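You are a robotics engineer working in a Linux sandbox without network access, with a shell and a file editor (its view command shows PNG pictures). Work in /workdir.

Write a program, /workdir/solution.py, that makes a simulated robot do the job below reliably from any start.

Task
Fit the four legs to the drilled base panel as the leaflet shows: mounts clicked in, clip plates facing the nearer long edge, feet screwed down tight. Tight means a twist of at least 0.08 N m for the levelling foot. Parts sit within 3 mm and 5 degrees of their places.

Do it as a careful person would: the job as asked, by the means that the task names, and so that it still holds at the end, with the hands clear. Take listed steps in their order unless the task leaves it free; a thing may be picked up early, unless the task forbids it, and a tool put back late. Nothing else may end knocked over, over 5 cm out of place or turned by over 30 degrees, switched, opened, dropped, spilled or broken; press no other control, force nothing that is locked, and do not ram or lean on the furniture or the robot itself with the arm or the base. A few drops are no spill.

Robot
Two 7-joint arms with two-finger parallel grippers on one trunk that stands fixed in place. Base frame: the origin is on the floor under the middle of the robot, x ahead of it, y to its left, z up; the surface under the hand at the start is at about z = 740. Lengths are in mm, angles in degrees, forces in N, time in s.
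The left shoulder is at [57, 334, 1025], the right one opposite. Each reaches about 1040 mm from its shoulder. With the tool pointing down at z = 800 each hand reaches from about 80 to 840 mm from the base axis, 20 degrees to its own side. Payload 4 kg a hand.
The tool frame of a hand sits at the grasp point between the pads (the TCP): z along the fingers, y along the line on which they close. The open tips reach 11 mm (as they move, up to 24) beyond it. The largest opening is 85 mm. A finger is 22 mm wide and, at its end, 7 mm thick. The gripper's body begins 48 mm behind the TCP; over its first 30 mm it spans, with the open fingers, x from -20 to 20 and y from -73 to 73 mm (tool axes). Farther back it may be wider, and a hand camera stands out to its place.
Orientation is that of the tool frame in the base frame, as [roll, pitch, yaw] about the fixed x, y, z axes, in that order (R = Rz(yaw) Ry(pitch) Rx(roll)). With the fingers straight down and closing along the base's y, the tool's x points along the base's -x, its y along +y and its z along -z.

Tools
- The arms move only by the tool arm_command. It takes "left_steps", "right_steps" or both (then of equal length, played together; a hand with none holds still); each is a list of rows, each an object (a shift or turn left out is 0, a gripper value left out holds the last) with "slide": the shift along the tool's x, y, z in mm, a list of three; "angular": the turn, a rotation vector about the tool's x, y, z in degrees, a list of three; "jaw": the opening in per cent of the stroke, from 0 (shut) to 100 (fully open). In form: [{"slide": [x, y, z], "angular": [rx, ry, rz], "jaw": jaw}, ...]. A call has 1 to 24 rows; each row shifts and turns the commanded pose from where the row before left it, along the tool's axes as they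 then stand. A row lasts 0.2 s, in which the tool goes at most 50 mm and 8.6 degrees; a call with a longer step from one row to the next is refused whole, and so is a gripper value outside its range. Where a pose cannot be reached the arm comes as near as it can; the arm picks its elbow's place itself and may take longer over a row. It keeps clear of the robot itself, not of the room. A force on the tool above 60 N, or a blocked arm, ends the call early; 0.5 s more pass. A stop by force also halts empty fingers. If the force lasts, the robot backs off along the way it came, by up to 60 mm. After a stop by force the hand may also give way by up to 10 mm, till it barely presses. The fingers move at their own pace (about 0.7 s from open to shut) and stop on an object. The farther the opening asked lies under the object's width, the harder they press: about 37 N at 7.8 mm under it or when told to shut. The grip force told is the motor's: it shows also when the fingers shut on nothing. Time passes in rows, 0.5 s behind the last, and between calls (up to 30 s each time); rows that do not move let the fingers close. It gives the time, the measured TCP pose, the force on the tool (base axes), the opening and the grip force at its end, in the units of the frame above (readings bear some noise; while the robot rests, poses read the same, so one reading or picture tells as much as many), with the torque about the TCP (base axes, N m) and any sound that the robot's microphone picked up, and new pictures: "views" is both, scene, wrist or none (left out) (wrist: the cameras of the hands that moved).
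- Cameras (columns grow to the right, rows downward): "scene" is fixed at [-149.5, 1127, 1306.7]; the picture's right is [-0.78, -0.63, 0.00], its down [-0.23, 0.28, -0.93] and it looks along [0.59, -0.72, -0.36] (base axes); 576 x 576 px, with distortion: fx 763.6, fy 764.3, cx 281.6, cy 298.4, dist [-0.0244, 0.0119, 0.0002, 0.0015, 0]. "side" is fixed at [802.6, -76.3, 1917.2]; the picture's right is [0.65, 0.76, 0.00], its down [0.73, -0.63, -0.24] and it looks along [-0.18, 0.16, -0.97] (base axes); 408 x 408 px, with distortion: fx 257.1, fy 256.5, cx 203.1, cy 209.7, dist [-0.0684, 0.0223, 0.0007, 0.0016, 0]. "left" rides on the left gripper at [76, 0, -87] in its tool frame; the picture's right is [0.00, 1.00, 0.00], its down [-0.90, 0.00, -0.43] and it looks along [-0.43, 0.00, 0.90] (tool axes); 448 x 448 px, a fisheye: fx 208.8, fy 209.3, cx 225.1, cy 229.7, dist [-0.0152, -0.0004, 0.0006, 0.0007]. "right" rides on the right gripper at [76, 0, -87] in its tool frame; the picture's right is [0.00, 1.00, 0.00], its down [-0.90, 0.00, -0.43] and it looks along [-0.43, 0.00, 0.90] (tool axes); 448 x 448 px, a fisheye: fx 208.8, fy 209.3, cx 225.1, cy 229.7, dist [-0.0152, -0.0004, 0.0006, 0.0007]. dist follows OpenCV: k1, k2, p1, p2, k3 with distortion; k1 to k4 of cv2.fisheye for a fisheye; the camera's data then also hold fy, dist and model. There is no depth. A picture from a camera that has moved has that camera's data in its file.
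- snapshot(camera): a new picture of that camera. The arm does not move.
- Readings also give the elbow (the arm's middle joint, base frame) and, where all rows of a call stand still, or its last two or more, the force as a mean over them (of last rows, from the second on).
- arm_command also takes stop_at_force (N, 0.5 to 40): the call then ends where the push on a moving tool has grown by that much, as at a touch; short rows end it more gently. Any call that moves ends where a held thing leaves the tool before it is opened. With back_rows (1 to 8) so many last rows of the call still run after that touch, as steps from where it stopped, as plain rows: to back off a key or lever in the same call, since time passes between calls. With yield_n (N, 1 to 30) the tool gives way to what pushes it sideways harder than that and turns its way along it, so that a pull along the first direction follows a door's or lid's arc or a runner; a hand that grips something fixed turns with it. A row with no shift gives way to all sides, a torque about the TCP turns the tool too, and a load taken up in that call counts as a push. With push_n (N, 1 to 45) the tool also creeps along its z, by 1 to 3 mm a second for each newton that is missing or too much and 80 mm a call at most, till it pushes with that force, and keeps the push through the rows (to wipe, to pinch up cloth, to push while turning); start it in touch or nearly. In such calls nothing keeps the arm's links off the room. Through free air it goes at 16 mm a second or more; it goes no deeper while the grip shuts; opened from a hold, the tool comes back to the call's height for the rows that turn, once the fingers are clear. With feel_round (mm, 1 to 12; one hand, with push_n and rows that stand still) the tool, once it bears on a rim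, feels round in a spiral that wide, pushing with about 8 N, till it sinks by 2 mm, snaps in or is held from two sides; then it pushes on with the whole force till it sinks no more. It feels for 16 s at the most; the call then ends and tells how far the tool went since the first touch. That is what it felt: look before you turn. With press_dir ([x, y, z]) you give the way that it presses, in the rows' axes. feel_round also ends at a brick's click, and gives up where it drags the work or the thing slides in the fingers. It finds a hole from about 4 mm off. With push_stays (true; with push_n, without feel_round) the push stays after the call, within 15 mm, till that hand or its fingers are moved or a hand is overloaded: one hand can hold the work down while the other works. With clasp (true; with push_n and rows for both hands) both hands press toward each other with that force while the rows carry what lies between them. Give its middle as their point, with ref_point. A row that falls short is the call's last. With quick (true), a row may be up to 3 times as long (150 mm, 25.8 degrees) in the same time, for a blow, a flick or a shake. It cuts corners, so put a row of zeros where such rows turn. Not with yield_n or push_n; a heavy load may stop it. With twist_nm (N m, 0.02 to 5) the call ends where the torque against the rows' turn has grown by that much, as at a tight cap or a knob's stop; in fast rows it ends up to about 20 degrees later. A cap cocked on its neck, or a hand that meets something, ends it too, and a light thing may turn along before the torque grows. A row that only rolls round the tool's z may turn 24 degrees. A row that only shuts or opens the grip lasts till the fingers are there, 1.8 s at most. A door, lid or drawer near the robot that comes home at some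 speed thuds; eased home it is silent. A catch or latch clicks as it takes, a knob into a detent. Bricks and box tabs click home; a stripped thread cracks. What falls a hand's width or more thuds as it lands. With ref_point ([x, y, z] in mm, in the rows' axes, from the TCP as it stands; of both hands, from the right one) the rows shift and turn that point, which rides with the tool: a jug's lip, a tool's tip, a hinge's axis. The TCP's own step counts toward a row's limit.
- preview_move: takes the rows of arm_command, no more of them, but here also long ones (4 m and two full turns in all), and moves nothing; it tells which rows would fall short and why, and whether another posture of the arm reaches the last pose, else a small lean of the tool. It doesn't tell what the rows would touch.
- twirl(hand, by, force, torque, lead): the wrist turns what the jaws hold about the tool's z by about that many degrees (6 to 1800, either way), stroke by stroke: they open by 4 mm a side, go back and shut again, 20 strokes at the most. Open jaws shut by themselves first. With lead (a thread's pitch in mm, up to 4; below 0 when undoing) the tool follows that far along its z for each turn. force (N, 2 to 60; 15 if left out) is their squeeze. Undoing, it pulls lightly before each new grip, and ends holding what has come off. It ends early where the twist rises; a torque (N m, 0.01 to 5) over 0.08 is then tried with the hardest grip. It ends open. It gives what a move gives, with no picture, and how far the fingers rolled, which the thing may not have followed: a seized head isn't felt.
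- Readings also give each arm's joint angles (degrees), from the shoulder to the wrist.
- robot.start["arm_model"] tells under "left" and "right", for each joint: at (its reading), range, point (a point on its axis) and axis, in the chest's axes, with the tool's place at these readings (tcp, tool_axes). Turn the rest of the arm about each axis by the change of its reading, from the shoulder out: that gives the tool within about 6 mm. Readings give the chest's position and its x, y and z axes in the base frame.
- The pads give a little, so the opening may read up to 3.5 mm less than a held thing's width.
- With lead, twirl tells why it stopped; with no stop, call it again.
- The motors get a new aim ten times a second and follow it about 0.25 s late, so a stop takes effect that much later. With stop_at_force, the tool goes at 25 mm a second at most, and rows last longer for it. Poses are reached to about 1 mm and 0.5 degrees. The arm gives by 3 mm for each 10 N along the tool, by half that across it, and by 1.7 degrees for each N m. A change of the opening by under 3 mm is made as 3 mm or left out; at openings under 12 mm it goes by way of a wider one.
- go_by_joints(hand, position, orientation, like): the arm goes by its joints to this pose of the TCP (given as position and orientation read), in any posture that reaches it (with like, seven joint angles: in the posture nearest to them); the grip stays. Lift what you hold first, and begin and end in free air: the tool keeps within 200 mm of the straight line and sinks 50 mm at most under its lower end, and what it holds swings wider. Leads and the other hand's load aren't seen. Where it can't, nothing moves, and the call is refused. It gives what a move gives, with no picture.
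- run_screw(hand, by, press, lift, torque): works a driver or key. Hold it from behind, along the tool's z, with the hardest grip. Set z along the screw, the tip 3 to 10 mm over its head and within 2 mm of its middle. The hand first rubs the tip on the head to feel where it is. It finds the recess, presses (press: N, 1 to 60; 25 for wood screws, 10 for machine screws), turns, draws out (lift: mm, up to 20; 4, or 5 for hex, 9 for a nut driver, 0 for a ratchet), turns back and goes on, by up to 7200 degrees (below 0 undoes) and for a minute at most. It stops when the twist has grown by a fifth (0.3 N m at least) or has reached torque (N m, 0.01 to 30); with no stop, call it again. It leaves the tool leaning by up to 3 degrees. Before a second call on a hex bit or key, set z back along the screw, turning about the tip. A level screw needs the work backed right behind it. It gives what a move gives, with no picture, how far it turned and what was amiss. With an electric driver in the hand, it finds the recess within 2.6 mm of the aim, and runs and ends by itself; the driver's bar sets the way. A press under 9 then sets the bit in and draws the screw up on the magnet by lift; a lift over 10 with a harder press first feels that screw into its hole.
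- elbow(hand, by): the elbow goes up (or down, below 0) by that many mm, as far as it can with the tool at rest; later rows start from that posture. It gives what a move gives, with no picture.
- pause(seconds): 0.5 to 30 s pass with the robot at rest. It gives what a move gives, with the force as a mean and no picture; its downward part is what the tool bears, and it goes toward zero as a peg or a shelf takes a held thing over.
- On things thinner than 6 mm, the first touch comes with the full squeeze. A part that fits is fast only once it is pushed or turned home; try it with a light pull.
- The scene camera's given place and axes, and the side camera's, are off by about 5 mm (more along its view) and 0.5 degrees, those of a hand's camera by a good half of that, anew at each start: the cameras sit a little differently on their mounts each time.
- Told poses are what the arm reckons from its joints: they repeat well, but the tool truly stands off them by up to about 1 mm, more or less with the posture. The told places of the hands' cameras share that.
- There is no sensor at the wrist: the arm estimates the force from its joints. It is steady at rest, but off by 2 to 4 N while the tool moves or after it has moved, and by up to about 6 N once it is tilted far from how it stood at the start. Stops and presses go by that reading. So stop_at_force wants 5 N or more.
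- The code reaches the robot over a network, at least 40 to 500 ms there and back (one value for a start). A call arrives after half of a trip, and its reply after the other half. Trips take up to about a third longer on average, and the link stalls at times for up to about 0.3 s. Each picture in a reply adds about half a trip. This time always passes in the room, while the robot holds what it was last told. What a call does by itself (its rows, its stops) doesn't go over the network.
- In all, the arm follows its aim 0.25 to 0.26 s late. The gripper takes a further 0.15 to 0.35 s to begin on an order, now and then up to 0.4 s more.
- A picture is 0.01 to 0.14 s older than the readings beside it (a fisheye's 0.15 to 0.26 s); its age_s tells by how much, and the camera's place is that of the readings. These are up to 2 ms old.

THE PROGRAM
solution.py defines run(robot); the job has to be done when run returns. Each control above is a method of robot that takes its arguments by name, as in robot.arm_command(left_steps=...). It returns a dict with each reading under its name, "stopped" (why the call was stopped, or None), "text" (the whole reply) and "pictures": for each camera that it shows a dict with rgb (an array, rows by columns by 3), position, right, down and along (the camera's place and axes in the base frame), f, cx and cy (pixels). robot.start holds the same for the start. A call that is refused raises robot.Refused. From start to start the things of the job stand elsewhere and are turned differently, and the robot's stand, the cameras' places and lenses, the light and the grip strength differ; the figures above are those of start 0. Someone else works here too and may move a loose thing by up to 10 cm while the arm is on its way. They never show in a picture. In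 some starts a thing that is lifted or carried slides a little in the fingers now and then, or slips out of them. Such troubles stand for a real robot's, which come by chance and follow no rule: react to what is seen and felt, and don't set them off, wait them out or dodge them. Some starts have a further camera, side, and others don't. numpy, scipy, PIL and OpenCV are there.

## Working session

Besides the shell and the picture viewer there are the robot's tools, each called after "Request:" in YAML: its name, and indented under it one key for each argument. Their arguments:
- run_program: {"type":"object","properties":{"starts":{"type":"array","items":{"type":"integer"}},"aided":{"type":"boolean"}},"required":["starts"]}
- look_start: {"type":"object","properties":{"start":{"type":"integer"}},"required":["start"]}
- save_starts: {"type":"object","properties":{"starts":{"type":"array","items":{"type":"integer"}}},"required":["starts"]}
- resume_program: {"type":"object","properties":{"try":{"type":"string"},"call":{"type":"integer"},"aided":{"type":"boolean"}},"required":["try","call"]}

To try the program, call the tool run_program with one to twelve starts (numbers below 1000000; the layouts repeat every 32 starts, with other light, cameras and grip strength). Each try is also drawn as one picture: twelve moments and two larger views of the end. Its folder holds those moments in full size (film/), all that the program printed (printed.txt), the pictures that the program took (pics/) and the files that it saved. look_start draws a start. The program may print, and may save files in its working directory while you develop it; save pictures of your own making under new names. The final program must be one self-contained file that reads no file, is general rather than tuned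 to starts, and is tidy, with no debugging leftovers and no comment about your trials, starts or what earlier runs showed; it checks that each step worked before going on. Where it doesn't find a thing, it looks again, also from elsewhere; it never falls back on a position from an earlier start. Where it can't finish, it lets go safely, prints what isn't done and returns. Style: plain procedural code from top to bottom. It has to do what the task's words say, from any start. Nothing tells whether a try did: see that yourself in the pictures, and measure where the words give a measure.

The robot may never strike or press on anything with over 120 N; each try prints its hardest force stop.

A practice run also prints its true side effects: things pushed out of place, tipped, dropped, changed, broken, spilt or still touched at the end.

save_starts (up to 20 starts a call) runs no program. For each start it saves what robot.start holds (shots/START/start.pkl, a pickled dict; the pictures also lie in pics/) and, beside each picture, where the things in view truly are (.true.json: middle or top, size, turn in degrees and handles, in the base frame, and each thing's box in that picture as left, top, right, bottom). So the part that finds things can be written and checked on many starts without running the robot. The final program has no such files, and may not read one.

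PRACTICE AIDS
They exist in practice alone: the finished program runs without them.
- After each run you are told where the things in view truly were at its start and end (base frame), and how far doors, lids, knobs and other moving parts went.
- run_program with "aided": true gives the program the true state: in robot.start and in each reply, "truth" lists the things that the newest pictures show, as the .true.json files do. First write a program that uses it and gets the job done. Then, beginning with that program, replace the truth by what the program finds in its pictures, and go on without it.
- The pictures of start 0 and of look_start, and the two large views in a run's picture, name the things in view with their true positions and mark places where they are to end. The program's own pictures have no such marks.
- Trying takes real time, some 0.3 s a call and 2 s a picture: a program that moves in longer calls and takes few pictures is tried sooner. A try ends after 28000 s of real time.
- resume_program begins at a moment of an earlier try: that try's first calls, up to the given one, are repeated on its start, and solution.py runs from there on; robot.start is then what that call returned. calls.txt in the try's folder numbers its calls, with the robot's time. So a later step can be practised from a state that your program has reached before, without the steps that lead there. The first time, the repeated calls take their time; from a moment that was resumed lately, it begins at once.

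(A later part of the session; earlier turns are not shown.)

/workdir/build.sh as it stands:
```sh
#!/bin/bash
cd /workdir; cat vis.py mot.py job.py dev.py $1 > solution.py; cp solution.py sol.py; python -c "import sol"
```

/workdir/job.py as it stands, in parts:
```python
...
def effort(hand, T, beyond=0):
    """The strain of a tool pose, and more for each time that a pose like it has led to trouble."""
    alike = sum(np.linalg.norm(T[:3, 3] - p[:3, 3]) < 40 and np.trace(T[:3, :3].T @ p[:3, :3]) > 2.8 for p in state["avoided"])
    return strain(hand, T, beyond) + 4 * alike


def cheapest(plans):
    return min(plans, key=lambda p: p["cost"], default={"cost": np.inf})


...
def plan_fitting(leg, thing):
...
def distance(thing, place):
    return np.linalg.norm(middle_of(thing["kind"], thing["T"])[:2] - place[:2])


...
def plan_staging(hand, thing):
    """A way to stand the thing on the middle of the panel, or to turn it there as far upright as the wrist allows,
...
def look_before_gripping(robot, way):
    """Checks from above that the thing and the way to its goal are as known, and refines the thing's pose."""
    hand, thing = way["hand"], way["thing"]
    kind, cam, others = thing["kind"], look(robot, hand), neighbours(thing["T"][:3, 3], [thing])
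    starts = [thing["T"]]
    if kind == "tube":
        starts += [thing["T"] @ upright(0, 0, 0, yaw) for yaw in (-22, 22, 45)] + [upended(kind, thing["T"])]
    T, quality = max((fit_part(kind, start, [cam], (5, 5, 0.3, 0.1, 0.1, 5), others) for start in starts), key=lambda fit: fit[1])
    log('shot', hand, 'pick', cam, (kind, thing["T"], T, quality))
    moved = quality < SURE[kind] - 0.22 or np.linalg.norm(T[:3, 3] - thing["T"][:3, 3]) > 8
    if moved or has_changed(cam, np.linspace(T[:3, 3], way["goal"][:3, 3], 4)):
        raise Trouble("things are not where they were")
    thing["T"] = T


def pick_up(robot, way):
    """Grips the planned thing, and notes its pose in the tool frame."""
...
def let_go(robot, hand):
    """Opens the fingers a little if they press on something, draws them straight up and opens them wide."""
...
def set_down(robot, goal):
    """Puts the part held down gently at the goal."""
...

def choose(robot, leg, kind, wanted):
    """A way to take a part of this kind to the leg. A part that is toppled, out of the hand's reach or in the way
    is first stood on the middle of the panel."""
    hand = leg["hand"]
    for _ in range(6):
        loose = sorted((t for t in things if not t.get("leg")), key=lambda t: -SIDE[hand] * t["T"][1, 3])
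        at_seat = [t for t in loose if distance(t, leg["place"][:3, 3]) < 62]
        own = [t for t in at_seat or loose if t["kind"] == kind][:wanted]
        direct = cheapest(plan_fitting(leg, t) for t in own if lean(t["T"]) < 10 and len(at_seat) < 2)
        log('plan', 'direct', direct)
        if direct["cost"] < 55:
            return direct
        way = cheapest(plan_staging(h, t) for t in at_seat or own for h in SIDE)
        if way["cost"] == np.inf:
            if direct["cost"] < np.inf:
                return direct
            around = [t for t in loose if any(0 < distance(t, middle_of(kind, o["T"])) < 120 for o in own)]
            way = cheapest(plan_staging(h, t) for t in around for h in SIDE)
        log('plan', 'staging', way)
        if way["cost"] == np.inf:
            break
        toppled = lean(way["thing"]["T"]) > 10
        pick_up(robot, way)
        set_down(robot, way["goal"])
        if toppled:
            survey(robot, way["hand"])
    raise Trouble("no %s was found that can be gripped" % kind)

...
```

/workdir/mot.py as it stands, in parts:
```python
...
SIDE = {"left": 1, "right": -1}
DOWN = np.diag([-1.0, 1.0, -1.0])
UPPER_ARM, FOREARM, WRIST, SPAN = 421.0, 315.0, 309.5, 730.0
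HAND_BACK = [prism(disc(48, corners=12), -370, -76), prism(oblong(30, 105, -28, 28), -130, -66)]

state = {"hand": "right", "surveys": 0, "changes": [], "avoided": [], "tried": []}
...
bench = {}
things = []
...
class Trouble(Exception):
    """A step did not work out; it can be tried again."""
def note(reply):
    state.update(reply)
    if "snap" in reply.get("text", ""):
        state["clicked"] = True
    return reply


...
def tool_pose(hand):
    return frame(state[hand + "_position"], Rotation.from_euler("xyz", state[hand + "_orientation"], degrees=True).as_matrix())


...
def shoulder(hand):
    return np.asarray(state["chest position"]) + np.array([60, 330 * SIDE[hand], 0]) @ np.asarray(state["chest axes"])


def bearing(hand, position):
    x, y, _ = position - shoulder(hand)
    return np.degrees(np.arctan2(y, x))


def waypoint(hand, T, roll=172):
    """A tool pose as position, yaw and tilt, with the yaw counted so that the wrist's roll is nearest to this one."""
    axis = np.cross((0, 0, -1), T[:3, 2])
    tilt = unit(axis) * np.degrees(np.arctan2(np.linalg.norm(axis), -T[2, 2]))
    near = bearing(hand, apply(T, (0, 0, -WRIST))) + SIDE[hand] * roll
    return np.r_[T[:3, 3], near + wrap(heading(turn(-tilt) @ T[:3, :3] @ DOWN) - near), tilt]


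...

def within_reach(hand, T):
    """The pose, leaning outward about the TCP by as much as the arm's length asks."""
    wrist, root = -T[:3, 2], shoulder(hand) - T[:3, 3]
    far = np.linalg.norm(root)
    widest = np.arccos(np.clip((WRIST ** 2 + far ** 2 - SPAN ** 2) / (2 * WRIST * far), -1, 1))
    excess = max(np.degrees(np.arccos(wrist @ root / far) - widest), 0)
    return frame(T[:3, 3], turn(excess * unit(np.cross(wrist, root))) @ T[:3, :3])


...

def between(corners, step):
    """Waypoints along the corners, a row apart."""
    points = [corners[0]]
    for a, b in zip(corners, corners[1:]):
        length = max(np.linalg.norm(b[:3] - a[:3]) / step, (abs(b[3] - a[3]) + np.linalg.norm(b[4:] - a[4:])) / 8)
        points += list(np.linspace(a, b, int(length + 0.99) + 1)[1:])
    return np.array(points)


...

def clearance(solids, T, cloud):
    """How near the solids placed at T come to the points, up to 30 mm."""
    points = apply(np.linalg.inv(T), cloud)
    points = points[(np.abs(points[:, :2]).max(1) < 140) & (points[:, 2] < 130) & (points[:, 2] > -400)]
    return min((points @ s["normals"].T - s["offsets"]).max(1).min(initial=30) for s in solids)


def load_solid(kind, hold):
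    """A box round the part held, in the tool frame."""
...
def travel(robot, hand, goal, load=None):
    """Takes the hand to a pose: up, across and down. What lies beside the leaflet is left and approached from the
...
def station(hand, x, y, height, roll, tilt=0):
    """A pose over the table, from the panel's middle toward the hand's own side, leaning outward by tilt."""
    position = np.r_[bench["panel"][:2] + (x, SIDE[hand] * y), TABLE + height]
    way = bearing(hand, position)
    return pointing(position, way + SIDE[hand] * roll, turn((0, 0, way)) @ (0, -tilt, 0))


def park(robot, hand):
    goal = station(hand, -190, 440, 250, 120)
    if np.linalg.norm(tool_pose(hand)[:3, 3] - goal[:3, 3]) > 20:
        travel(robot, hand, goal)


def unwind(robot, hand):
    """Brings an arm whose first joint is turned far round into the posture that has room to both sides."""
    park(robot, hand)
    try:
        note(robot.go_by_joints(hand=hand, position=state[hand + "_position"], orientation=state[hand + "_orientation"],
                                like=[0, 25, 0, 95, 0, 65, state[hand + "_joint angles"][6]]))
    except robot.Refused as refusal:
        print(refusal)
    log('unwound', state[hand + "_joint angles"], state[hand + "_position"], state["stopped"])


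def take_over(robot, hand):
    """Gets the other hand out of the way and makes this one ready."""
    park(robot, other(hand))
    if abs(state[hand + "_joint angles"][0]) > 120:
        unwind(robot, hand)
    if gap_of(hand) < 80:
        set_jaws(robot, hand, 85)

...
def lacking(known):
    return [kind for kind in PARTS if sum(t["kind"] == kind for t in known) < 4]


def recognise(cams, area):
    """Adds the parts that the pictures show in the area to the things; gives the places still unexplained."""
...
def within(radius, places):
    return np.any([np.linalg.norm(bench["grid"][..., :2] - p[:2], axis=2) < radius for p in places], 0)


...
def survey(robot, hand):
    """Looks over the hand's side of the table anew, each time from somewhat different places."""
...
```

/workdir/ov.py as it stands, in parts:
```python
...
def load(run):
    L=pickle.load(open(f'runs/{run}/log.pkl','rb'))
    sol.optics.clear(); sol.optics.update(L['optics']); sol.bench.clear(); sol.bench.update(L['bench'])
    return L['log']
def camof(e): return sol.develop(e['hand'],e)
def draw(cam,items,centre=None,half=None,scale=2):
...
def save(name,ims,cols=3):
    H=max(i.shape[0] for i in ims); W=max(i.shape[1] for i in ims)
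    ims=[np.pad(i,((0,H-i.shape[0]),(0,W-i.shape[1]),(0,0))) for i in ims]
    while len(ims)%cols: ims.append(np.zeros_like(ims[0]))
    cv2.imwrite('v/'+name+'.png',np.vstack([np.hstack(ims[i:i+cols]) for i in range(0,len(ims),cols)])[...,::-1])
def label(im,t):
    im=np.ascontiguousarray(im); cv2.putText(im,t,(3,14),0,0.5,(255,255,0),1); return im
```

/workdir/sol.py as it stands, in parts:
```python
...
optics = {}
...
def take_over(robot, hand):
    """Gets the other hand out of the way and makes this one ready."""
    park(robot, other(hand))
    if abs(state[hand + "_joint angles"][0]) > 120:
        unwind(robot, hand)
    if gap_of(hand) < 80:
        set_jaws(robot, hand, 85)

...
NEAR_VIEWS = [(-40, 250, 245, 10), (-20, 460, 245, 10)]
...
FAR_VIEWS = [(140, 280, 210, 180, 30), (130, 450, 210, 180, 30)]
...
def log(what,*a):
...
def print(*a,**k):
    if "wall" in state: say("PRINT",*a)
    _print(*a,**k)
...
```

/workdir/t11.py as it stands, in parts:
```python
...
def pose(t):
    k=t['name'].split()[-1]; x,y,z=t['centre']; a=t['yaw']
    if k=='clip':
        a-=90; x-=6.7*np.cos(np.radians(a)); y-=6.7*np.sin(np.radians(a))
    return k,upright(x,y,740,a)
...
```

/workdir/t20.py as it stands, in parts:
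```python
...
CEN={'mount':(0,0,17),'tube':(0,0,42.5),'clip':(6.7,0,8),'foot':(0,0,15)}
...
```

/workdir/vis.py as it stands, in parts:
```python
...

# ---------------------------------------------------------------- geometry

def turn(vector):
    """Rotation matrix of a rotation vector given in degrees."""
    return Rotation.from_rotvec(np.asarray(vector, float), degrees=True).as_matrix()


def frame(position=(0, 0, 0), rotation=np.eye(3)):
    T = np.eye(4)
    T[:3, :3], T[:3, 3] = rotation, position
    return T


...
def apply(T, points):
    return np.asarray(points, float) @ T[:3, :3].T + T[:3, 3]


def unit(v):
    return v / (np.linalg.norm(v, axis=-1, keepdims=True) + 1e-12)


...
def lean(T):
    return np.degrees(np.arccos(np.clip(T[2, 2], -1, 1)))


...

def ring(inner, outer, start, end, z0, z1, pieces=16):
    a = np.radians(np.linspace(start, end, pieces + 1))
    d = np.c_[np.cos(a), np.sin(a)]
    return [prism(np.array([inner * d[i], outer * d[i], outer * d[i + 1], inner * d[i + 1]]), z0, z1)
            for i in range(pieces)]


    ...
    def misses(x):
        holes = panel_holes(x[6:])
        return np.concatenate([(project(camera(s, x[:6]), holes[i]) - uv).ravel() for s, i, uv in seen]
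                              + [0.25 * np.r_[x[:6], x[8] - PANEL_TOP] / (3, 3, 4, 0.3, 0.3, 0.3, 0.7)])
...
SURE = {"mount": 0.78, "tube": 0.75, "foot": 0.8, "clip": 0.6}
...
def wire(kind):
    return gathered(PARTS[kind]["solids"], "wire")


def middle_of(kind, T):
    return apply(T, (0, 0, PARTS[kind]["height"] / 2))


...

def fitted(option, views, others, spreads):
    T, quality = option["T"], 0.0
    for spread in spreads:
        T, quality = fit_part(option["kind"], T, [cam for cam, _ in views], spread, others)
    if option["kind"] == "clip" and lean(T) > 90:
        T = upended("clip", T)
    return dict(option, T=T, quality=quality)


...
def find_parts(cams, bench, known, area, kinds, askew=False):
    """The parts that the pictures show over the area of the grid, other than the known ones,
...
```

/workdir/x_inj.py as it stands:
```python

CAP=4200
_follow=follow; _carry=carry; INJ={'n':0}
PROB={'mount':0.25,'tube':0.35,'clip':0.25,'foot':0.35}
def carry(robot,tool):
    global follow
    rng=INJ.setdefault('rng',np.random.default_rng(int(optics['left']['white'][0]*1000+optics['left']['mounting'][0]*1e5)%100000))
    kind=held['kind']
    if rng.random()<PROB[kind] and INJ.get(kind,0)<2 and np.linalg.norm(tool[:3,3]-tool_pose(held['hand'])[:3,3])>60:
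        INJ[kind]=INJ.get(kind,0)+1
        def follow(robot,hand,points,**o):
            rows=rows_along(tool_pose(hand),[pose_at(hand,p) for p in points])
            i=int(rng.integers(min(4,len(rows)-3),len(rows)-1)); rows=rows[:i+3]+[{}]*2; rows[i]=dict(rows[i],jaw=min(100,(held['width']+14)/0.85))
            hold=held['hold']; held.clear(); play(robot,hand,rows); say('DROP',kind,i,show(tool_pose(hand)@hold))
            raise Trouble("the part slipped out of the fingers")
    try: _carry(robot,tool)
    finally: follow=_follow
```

```bash
cd /workdir; cat > rep.py <<'E'
class F:
    def __init__(s,n): s.n=n; s.t=open(n).read()
    def __call__(s,a,b):
        assert s.t.count(a)==1,(s.t.count(a),a)
        s.t=s.t.replace(a,b); open(s.n,'w').write(s.t)
    def cut(s,a,z,b):
        i=s.t.index(a); k=s.t.index(z,i); s.t=s.t[:i]+b+s.t[k:]; open(s.n,'w').write(s.t)
E
python - <<'E'
from rep import F
v,m,j=F('vis.py'),F('mot.py'),F('job.py')
clear='''def clearance(solids, T, cloud):
    """How near the solids placed at T come to the points, up to 30 mm."""
    points = apply(np.linalg.inv(T), cloud)
    points = points[(np.abs(points[:, :2]).max(1) < 140) & (points[:, 2] < 130) & (points[:, 2] > -400)]
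    return min((points @ s["normals"].T - s["offsets"]).max(1).min(initial=30) for s in solids)


'''
m(clear,'')
v('def ring(inner',clear+'def ring(inner')
v('''def fitted(option, views, others, spreads):
    T, quality''','''def fitted(option, views, others, spreads):
    """The option moved onto its edges in the pictures; it is worthless if it then lies within another thing."""
    T, quality''')
v('''    return dict(option, T=T, quality=quality)
''','''    apart = all(clearance(solids, place, apply(T, wire(option["kind"]))) > -3 for solids, place in others)
    return dict(option, T=T, quality=quality * apart)
''')
m.cut('def within_reach','def between','''def bend_of(hand, T):
    """About how far the wrist is bent at this tool pose."""
    reach = apply(T, (0, 0, -WRIST)) - shoulder(hand)
    span = np.linalg.norm(reach)
    elbow = np.arccos(min((FOREARM ** 2 + span ** 2 - UPPER_ARM ** 2) / (2 * FOREARM * span), 1))
    return np.degrees(np.arccos(reach @ T[:3, 2] / span) - 0.7 * elbow)


def within_reach(hand, T):
    """The pose, leaning outward about the TCP by as much as the arm's length and the wrist's bend ask."""
    wrist, root = -T[:3, 2], shoulder(hand) - T[:3, 3]
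    far = np.linalg.norm(root)
    widest = np.arccos(np.clip((WRIST ** 2 + far ** 2 - SPAN ** 2) / (2 * WRIST * far), -1, 1))
    excess = max(np.degrees(np.arccos(wrist @ root / far) - widest), 0)
    for more in np.arange(0, 40, 0.5):
        leaning = frame(T[:3, 3], turn((excess + more) * unit(np.cross(wrist, root))) @ T[:3, :3])
        if bend_of(hand, leaning) < BEND:
            break
    return leaning


def strain(hand, T, beyond=0):
    """How awkward a tool pose is for the arm; infinite if it is out of reach by more than beyond."""
    wrist = apply(T, (0, 0, -WRIST))
    span = np.linalg.norm(wrist - shoulder(hand))
    if not 290 < span < SPAN + beyond or T[2, 2] > -0.48:
        return np.inf
    point, bend = waypoint(hand, T), bend_of(hand, T)
    roll, tilt = abs(SIDE[hand] * (point[3] - bearing(hand, wrist)) - 172), np.linalg.norm(point[4:])
    if roll > 168 - tilt / 3 or bend > BEND + beyond:
        return np.inf
    return (max(span - 660, 0) / 35) ** 2 + (max(35 - bend, 0) / 10) ** 2 + 2 * (roll / 168) ** 4 + tilt / 20 + (tilt / 40) ** 4


''')
m('UPPER_ARM, FOREARM, WRIST, SPAN = 421.0, 315.0, 309.5, 730.0\n','UPPER_ARM, FOREARM, WRIST = 421.0, 315.0, 309.5\nSPAN, BEND = 730.0, 106.0  # the most that is asked from shoulder to wrist, and of the wrist\'s bend\n')
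m.cut('def park','def take_over','''def park(robot, hand):
    goal = station(hand, *PARKING)
    if np.linalg.norm(tool_pose(hand)[:3, 3] - goal[:3, 3]) > 20:
        travel(robot, hand, goal)


def unwind(robot, hand):
    """Brings an arm that is wound far round, or whose wrist has flipped, into the posture with room to all sides."""
    joints, goal = state[hand + "_joint angles"], station(hand, *PARKING)
    if max(abs(joints[0]), abs(joints[2]), abs(joints[4]) + 30) < 120 and joints[5] > 0:
        return
    park(robot, hand)
    try:
        note(robot.go_by_joints(hand=hand, position=goal[:3, 3].tolist(), like=[0, 25, 0, 95, 0, 65, 50],
                                orientation=Rotation.from_matrix(goal[:3, :3]).as_euler("xyz", degrees=True).tolist()))
    except robot.Refused as refusal:
        print(refusal)
    log('unwound', joints, state[hand + "_joint angles"], state[hand + "_position"], state["stopped"])


''')
m('''    if abs(state[hand + "_joint angles"][0]) > 120:
        unwind(robot, hand)
''','''    unwind(robot, hand)
''')
m('''HAND_BACK = [''','''PARKING = (-190, 440, 250, 120)
HAND_BACK = [''')
j('''    if kind == "tube":
        starts +=''','''    if kind == "tube" and lean(thing["T"]) < 10:
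        starts +=''')
j('strain(hand, T, beyond) + 4 * alike','strain(hand, T, beyond) + 4 * alike ** 2')
j.cut('def choose','# ------','''def next_way(leg, kind, wanted):
    """What to grip next for this leg, and whether it goes straight to its seat. A part that is toppled, out of the
    hand's reach or in the way is first stood on the middle of the panel."""
    loose = sorted((t for t in things if not t.get("leg")), key=lambda t: -SIDE[leg["hand"]] * t["T"][1, 3])
    at_seat = [t for t in loose if distance(t, leg["place"][:3, 3]) < 62]
    own = [t for t in loose if t["kind"] == kind][:wanted]
    around = [t for t in loose if any(0 < distance(t, middle_of(kind, o["T"])) < 120 for o in own)]
    for group in (at_seat, own, around):
        ready = [t for t in group if t["kind"] == kind and lean(t["T"]) < 10 and (group is not at_seat or len(group) == 1)]
        direct = cheapest(plan_fitting(leg, t) for t in ready)
        if direct["cost"] >= 55:
            staging = cheapest(plan_staging(hand, t) for t in group for hand in SIDE)
            if staging["cost"] < np.inf:
                return staging, False
        if direct["cost"] < np.inf:
            return direct, True
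    raise Trouble("no %s was found that can be gripped" % kind)


def choose(robot, leg, kind, wanted):
    """A way to take a part of this kind to the leg, once all that has to be moved first is moved."""
    for _ in range(6):
        way, direct = next_way(leg, kind, wanted)
        log('plan', 'direct' if direct else 'staging', way)
        if direct:
            return way
        toppled = lean(way["thing"]["T"]) > 10
        pick_up(robot, way)
        set_down(robot, way["goal"])
        if toppled:
            survey(robot, way["hand"])
    raise Trouble("no %s could be made ready" % kind)

''')
E
./build.sh; cat > t65.py <<'E'
# replays the surveys and pick checks of runs: phantoms and misses. t65.py RUNPREFIX...
from ov import *
from t20 import CEN
from multiprocessing import Pool
import glob
NM={'leg mount':'mount','leg tube':'tube','kickboard clip':'clip','levelling foot':'foot'}
sol.log=lambda *a:None
def truth(es): return {tuple(t['centre']):t for e in es for t in e['truth'] or [] if t['name'] in NM}
def cen(t): return apply(t['T'],CEN[t['kind']])
def one(run):
    L=load(run); out=[]; i=18; n=[0,0]
    while i<len(L):
        e=L[i]
        if e['tag']=='station' and all(x['tag']=='station' for x in L[i:i+6]) and len(L[i:i+6])==6 and e['info'][3:]==(180,30):
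            es=L[i:i+6]; hand=e['hand']; tr=truth(es); mid=sol.bench['panel'][1]; n[0]+=1
            real=lambda t:any(np.linalg.norm(cen(t)-c)<12 and NM[x['name']]==t['kind'] for c,x in tr.items())
            sol.things[:]=[t for t in e['things'] if t['leg'] or SIDE[hand]*(middle_of(t['kind'],t['T'])[1]-mid)<-90]; k=len(sol.things)
            doubts=recognise([camof(x) for x in es],SIDE[hand]*(sol.bench['grid'][...,1]-mid)>-110)
            for t in sol.things[k:]:
                if not real(t): out.append(f"#{i} phantom {t['kind']}{cen(t).round()} l{lean(t['T']):.0f} q{t['quality']:.2f}")
            for c,x in tr.items():
                if SIDE[hand]*(c[1]-mid)>-90 and c[2]>700:
                    d,t=min((np.linalg.norm(cen(t)-c),id(t),t) for t in sol.things)[::2]
                    dl=min(abs(lean(t['T'])-x['tilt']),abs(180-lean(t['T'])-x['tilt']) if t['kind']=='clip' else 99)
                    if d>4 or dl>8: out.append(f"#{i} miss {NM[x['name']]}{list(c)} t{x['tilt']} d{d:.0f} l{lean(t['T']):.0f}")
            i+=6; continue
        if e['tag']=='pick' and e['truth']:
            tr=truth([e]); n[1]+=1
            sol.things[:]=[t for t in e['things'] if t['leg'] or any(np.linalg.norm(cen(t)-c)<12 for c in truth(L[max(i-12,0):i+3]))]
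            ch=find_parts([camof(e)],sol.bench,sol.things,within(200,np.linspace(e['info'][2][:3,3],sol.bench['panel'][:3],4)),lacking([t for t in sol.things if t['leg']]))[0]
            for t in ch:
                if t['quality']>SURE[t['kind']]-0.1 and not any(np.linalg.norm(cen(t)-c)<15 for c in tr): out.append(f"#{i} change {t['kind']}{cen(t).round()} l{lean(t['T']):.0f} q{t['quality']:.2f}")
        i+=1
    return f"{run} {n} "+'; '.join(out)
if __name__=='__main__':
    with Pool(2) as p:
        for r in p.imap(one,sorted(x[5:] for r in sys.argv[1:] for x in glob.glob(f'runs/{r}*'))): print(r[:1500],flush=True)
E
OMP_NUM_THREADS=1 timeout 570 python t65.py 022
```

```text
022_start46 [11, 27] 
022_start47 [11, 28] 
022_start48 [13, 11] 
022_start49 [9, 26] 
022_start50 [27, 27] #108 phantom tube[516. 600. 756.] l90 q0.82; #108 miss clip[495.0, 601.0, 748.0] t0 d22 l90; #174 phantom clip[470. 289. 740.] l77 q0.56; #174 miss clip[510.0, 280.0, 789.0] t0 d16 l0; #181 miss clip[510.0, 280.0, 789.0] t0 d16 l0; #200 phantom clip[493. 290. 756.] l45 q0.61; #200 miss clip[510.0, 280.0, 789.0] t0 d16 l0; #208 miss clip[511.0, 279.0, 789.0] t0 d16 l0; #215 miss clip[511.0, 279.0, 789.0] t0 d16 l0; #234 miss clip[511.0, 279.0, 789.0] t0 d16 l0
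022_start52 [15, 30] 
```

```bash
cd /workdir; cat > t66.py <<'E'
from ov import *
L=load('022_start50'); ims=[]
T=[t for t in L[114]['things'] if t['kind']=='tube' and not t['leg'] and t['T'][1,3]>400]
print([t['T'][:3,3] for t in T])
for k in range(108,114):
    e=L[k]; cam=camof(e); print(k,[(t['name'],t['centre'],t['tilt']) for t in e['truth'] if t['centre'][1]>300 or 'tube' in t['name']])
    ims.append(label(draw(cam,[(t['kind'],t['T'],(255,0,0)) for t in T],scale=1),str(k)))
save('a',ims,3)
E
python t66.py | cut -c1-500
```

```text
[array([547.81, 627.92, 756.26])]
108 [('leg tube', [518.0, 280.0, 804.0], 0), ('kickboard clip', [495.0, 601.0, 748.0], 0), ('leg tube', [597.0, -150.0, 782.0], 0), ('leg tube', [575.0, 145.0, 798.0], 0), ('kickboard clip', [572.0, 514.0, 748.0], 0), ('leg tube', [652.0, -176.0, 782.0], 0), ('levelling foot', [866.0, 466.0, 755.0], 0), ('levelling foot', [675.0, 490.0, 755.0], 0)]
109 [('leg tube', [518.0, 280.0, 804.0], 0), ('kickboard clip', [495.0, 601.0, 748.0], 0), ('leg tube', [597.0, -150.0, 782.0], 0), ('leg tube', [575.0, 145.0, 798.0], 0), ('kickboard clip', [572.0, 514.0, 748.0], 0), ('leg tube', [652.0, -176.0, 782.0], 0), ('levelling foot', [866.0, 466.0, 755.0], 0), ('levelling foot', [675.0, 490.0, 755.0], 0)]
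110 [('leg tube', [518.0, 280.0, 804.0], 0), ('kickboard clip', [495.0, 601.0, 748.0], 0), ('leg tube', [597.0, -150.0, 782.0], 0), ('leg tube', [575.0, 145.0, 798.0], 0), ('kickboard clip', [572.0, 514.0, 748.0], 0), ('leg tube', [652.0, -176.0, 782.0], 0), ('levelling foot', [866.0, 466.0, 755.0], 0), ('levelling foot', [675.0, 490.0, 755.0], 0)]
111 [('leg tube', [518.0, 280.0, 804.0], 0), ('kickboard clip', [495.0, 601.0, 748.0], 0), ('leg tube', [597.0, -150.0, 782.0], 0), ('leg tube', [575.0, 145.0, 798.0], 0), ('kickboard clip', [572.0, 514.0, 748.0], 0), ('leg tube', [652.0, -176.0, 782.0], 0), ('levelling foot', [866.0, 466.0, 755.0], 0), ('levelling foot', [675.0, 490.0, 755.0], 0)]
112 [('leg tube', [518.0, 280.0, 804.0], 0), ('kickboard clip', [495.0, 601.0, 748.0], 0), ('leg tube', [597.0, -150.0, 782.0], 0), ('leg tube', [575.0, 145.0, 798.0], 0), ('kickboard clip', [572.0, 514.0, 748.0], 0), ('leg tube', [652.0, -176.0, 782.0], 0), ('levelling foot', [866.0, 466.0, 755.0], 0), ('levelling foot', [675.0, 490.0, 755.0], 0)]
113 [('leg tube', [518.0, 280.0, 804.0], 0), ('kickboard clip', [495.0, 601.0, 748.0], 0), ('leg tube', [597.0, -150.0, 782.0], 0), ('leg tube', [575.0, 145.0, 798.0], 0), ('kickboard clip', [572.0, 514.0, 748.0], 0), ('leg tube', [652.0, -176.0, 782.0], 0), ('levelling foot', [866.0, 466.0, 755.0], 0), ('levelling foot', [675.0, 490.0, 755.0], 0)]
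```

View /workdir/v/a.png

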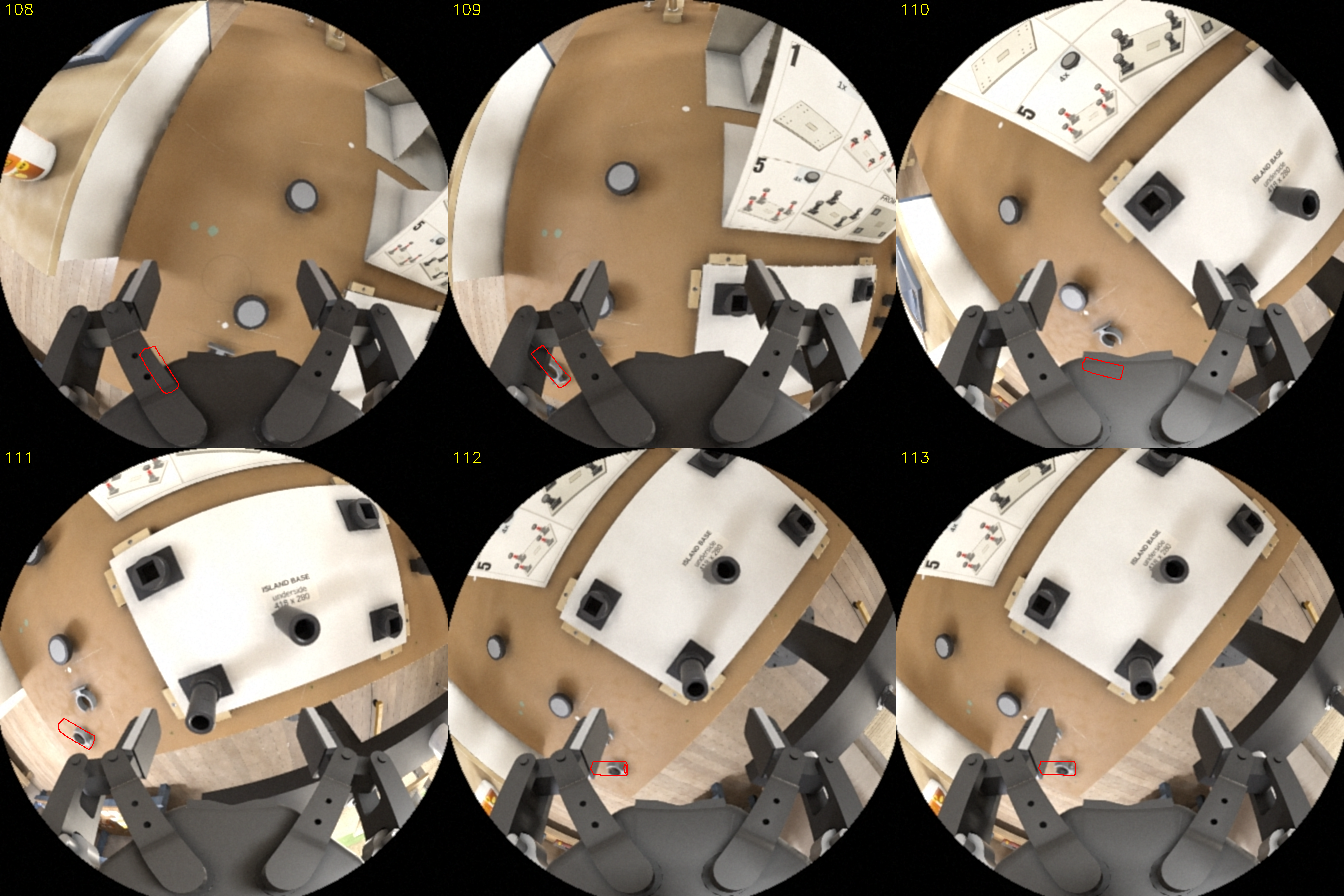

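```bash
cd /workdir; cat > x_unw.py <<'E'

def _run(robot):
    note(robot.start); log('start',robot)
    L=pickle.load(open('/workdir/runs/022_start50/log.pkl','rb')); optics.update(L['optics']); bench.update(L['bench'])
    print(state['left_joint angles'],state['left_position'])
    let_go(robot,'left'); print(state['left_joint angles'],state['left_position'])
    take_over(robot,'left'); print(state['left_joint angles'],state['left_position'],state['stopped'],state['text'][:200])
    for p in NEAR_VIEWS+FAR_VIEWS:
        travel(robot,'left',station('left',*p)); print(state['left_joint angles'],state['left_position'])
E
./build.sh x_unw.py; awk '$2>549 && $2<566 || $2>1264 && $2<1269 || $2>1365 && $2<1368' runs/022_start50/calls.txt
```

```text
236 550.6 s arm_command
237 551.8 s arm_command
238 554.1 s arm_command
239 555.5 s arm_command
240 560.6 s arm_command
241 560.7 s snapshot
242 562.0 s arm_command
243 562.8 s arm_command
244 564.4 s arm_command
245 565.1 s arm_command
612 1266.0 s arm_command
613 1266.8 s arm_command
614 1267.8 s arm_command
615 1267.9 s snapshot
616 1268.8 s arm_command
617 1268.8 s snapshot
672 1365.9 s arm_command
673 1366.0 s snapshot
674 1367.2 s arm_command
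675 1367.3 s snapshot
```

Request:
resume_program:
  try: "022_start50"
  call: 244
  aided: true

```text
start 50: the program ran to its end; ended at 597 s after 10 calls; force stops 0; side effects: none; picture: runs/023_start50/film.png
truly, at the start (base frame, mm): leg tube middle [892.0, 363.0, 782.0], turned 95.0 degrees; kickboard clip middle [495.0, 601.0, 748.0], turned -56.0 degrees; leg tube middle [597.0, -150.0, 782.0], turned -4.0 degrees; kickboard clip middle [463.0, -308.0, 748.0], turned -118.0 degrees; leg tube middle [752.0, 438.0, 782.0], turned 110.0 degrees; kickboard clip middle [572.0, 514.0, 748.0], turned 85.0 degrees; leg tube middle [652.0, -176.0, 782.0], turned 105.0 degrees; kickboard clip middle [554.0, -272.0, 748.0], turned -107.0 degrees; leg mount middle [466.0, 458.0, 757.0], turned 121.0 degrees; levelling foot middle [866.0, 466.0, 755.0], turned 140.0 degrees; leg mount middle [480.0, -159.0, 757.0], turned -87.0 degrees; levelling foot middle [747.0, -174.0, 755.0], turned -49.0 degrees; leg mount middle [589.0, 409.0, 757.0], turned -81.0 degrees; levelling foot middle [675.0, 490.0, 755.0], turned 51.0 degrees; leg mount middle [759.0, -325.0, 757.0], turned 56.0 degrees; levelling foot middle [607.0, -377.0, 755.0], turned 47.0 degrees
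truly, at the end (base frame, mm): leg tube middle [575.0, 145.0, 798.0], turned 96.0 degrees; kickboard clip middle [495.0, 601.0, 748.0], turned -56.0 degrees; leg tube middle [597.0, -150.0, 782.0], turned -4.0 degrees; kickboard clip middle [463.0, -308.0, 748.0], turned -118.0 degrees; leg tube middle [558.0, 404.0, 757.0], turned -4.0 degrees; kickboard clip middle [572.0, 514.0, 748.0], turned 85.0 degrees; leg tube middle [652.0, -176.0, 782.0], turned 105.0 degrees; kickboard clip middle [554.0, -272.0, 748.0], turned -107.0 degrees; leg mount middle [693.0, 280.0, 764.0], turned 90.0 degrees; levelling foot middle [866.0, 466.0, 755.0], turned 140.0 degrees; leg mount middle [517.0, -30.0, 764.0], turned 90.0 degrees; levelling foot middle [752.0, -209.0, 757.0], turned -47.0 degrees; leg mount middle [517.0, 280.0, 764.0], turned 90.0 degrees; levelling foot middle [675.0, 490.0, 755.0], turned 51.0 degrees; leg mount middle [693.0, -30.0, 764.0], turned 90.0 degrees; levelling foot middle [607.0, -377.0, 755.0], turned 47.0 degrees
[-8.4, 91.1, -119.2, 81.8, -82.4, -117.5, 175.3] [571.1, 143.9, 869.2]
[-8.3, 85.0, -118.2, 78.6, -87.6, -117.4, 175.5] [570.3, 143.8, 913.9]
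[-18.9, 18.9, 20.0, 95.3, -7.0, 66.8, 67.2] [414.0, 564.2, 989.5] None time: 579.3
left_position: [414.0, 564.2, 989.5]
left_orientation: [-179.8, -0.2, -26.5]
left_wrist_force: [1.2, -0.6, 0.6]
left_ft_torque: [0.07, 0.39, 0.14]
left_finger_gap: 85.3
left_finger_force: 
[-13.6, 30.6, -14.0, 77.7, 7.2, 72.8, 164.5] [564.8, 374.4, 984.7]
[-29.9, 41.0, -8.2, 58.3, 5.3, 81.3, 166.9] [583.8, 585.2, 985.1]
[7.4, 38.2, 23.7, 80.4, -26.3, 35.6, 19.4] [745.9, 404.1, 950.8]
[-5.8, 42.1, 26.9, 73.8, -29.4, 39.7, 19.9] [733.6, 574.3, 949.9]
```

Request:
resume_program:
  try: "022_start50"
  call: 612
  aided: true

```text
start 50: the program ran to its end; ended at 1295 s after 8 calls; force stops 0; side effects: none; picture: runs/024_start50/film.png
truly, at the start (base frame, mm): leg tube middle [892.0, 363.0, 782.0], turned 95.0 degrees; kickboard clip middle [495.0, 601.0, 748.0], turned -56.0 degrees; leg tube middle [597.0, -150.0, 782.0], turned -4.0 degrees; kickboard clip middle [463.0, -308.0, 748.0], turned -118.0 degrees; leg tube middle [752.0, 438.0, 782.0], turned 110.0 degrees; kickboard clip middle [572.0, 514.0, 748.0], turned 85.0 degrees; leg tube middle [652.0, -176.0, 782.0], turned 105.0 degrees; kickboard clip middle [554.0, -272.0, 748.0], turned -107.0 degrees; leg mount middle [466.0, 458.0, 757.0], turned 121.0 degrees; levelling foot middle [866.0, 466.0, 755.0], turned 140.0 degrees; leg mount middle [480.0, -159.0, 757.0], turned -87.0 degrees; levelling foot middle [747.0, -174.0, 755.0], turned -49.0 degrees; leg mount middle [589.0, 409.0, 757.0], turned -81.0 degrees; levelling foot middle [675.0, 490.0, 755.0], turned 51.0 degrees; leg mount middle [759.0, -325.0, 757.0], turned 56.0 degrees; levelling foot middle [607.0, -377.0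, 755.0], turned 47.0 degrees
truly, at the end (base frame, mm): leg tube middle [517.0, 280.0, 804.0], turned -180.0 degrees; kickboard clip middle [495.0, 601.0, 748.0], turned -56.0 degrees; leg tube middle [693.0, -30.0, 804.0], turned 0.0 degrees; kickboard clip middle [510.0, -30.0, 789.0], turned -90.0 degrees; leg tube middle [694.0, 280.0, 804.0], turned 90.0 degrees; kickboard clip middle [700.0, 279.0, 789.0], turned 90.0 degrees; leg tube middle [517.0, -30.0, 804.0], turned -90.0 degrees; kickboard clip middle [700.0, -31.0, 789.0], turned 89.0 degrees; leg mount middle [693.0, 280.0, 764.0], turned 90.0 degrees; levelling foot middle [866.0, 466.0, 755.0], turned 140.0 degrees; leg mount middle [517.0, -30.0, 764.0], turned 90.0 degrees; levelling foot middle [752.0, -209.0, 757.0], turned -47.0 degrees; leg mount middle [517.0, 280.0, 764.0], turned 90.0 degrees; levelling foot middle [675.0, 490.0, 755.0], turned 51.0 degrees; leg mount middle [693.0, -30.0, 764.0], turned 90.0 degrees; levelling foot middle [607.0, -377.0, 755.0], turned 47.0 degrees
[-29.5, 82.3, -108.1, 67.1, -90.3, -109.4, 175.0] [645.1, 361.3, 888.6]
[-29.4, 82.3, -108.0, 67.1, -90.3, -109.4, 174.9] [645.3, 361.0, 888.9]
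[-20.3, 19.1, 18.2, 94.6, -6.4, 67.5, 66.6] [414.6, 564.4, 990.3] None time: 1278.2
left_position: [414.6, 564.4, 990.3]
left_orientation: [179.9, 0.1, -26.6]
left_wrist_force: [-0.4, -0.5, 0.4]
left_ft_torque: [-0.04, 0.01, 0.05]
left_finger_gap: 85.3
left_finger_force:
[-14.4, 30.6, -15.6, 78.0, 8.4, 72.5, 163.0] [564.8, 374.3, 985.1]
[-29.8, 41.0, -8.3, 58.5, 5.4, 80.9, 167.4] [585.4, 584.6, 984.4]
[7.2, 38.2, 23.6, 80.4, -26.4, 35.6, 19.2] [745.6, 405.2, 949.6]
[-6.0, 42.1, 26.8, 73.5, -29.5, 39.8, 20.0] [734.7, 574.5, 950.7]
```

```bash
cd /workdir; ./build.sh x_inj.py
```

```text
(no output)
```

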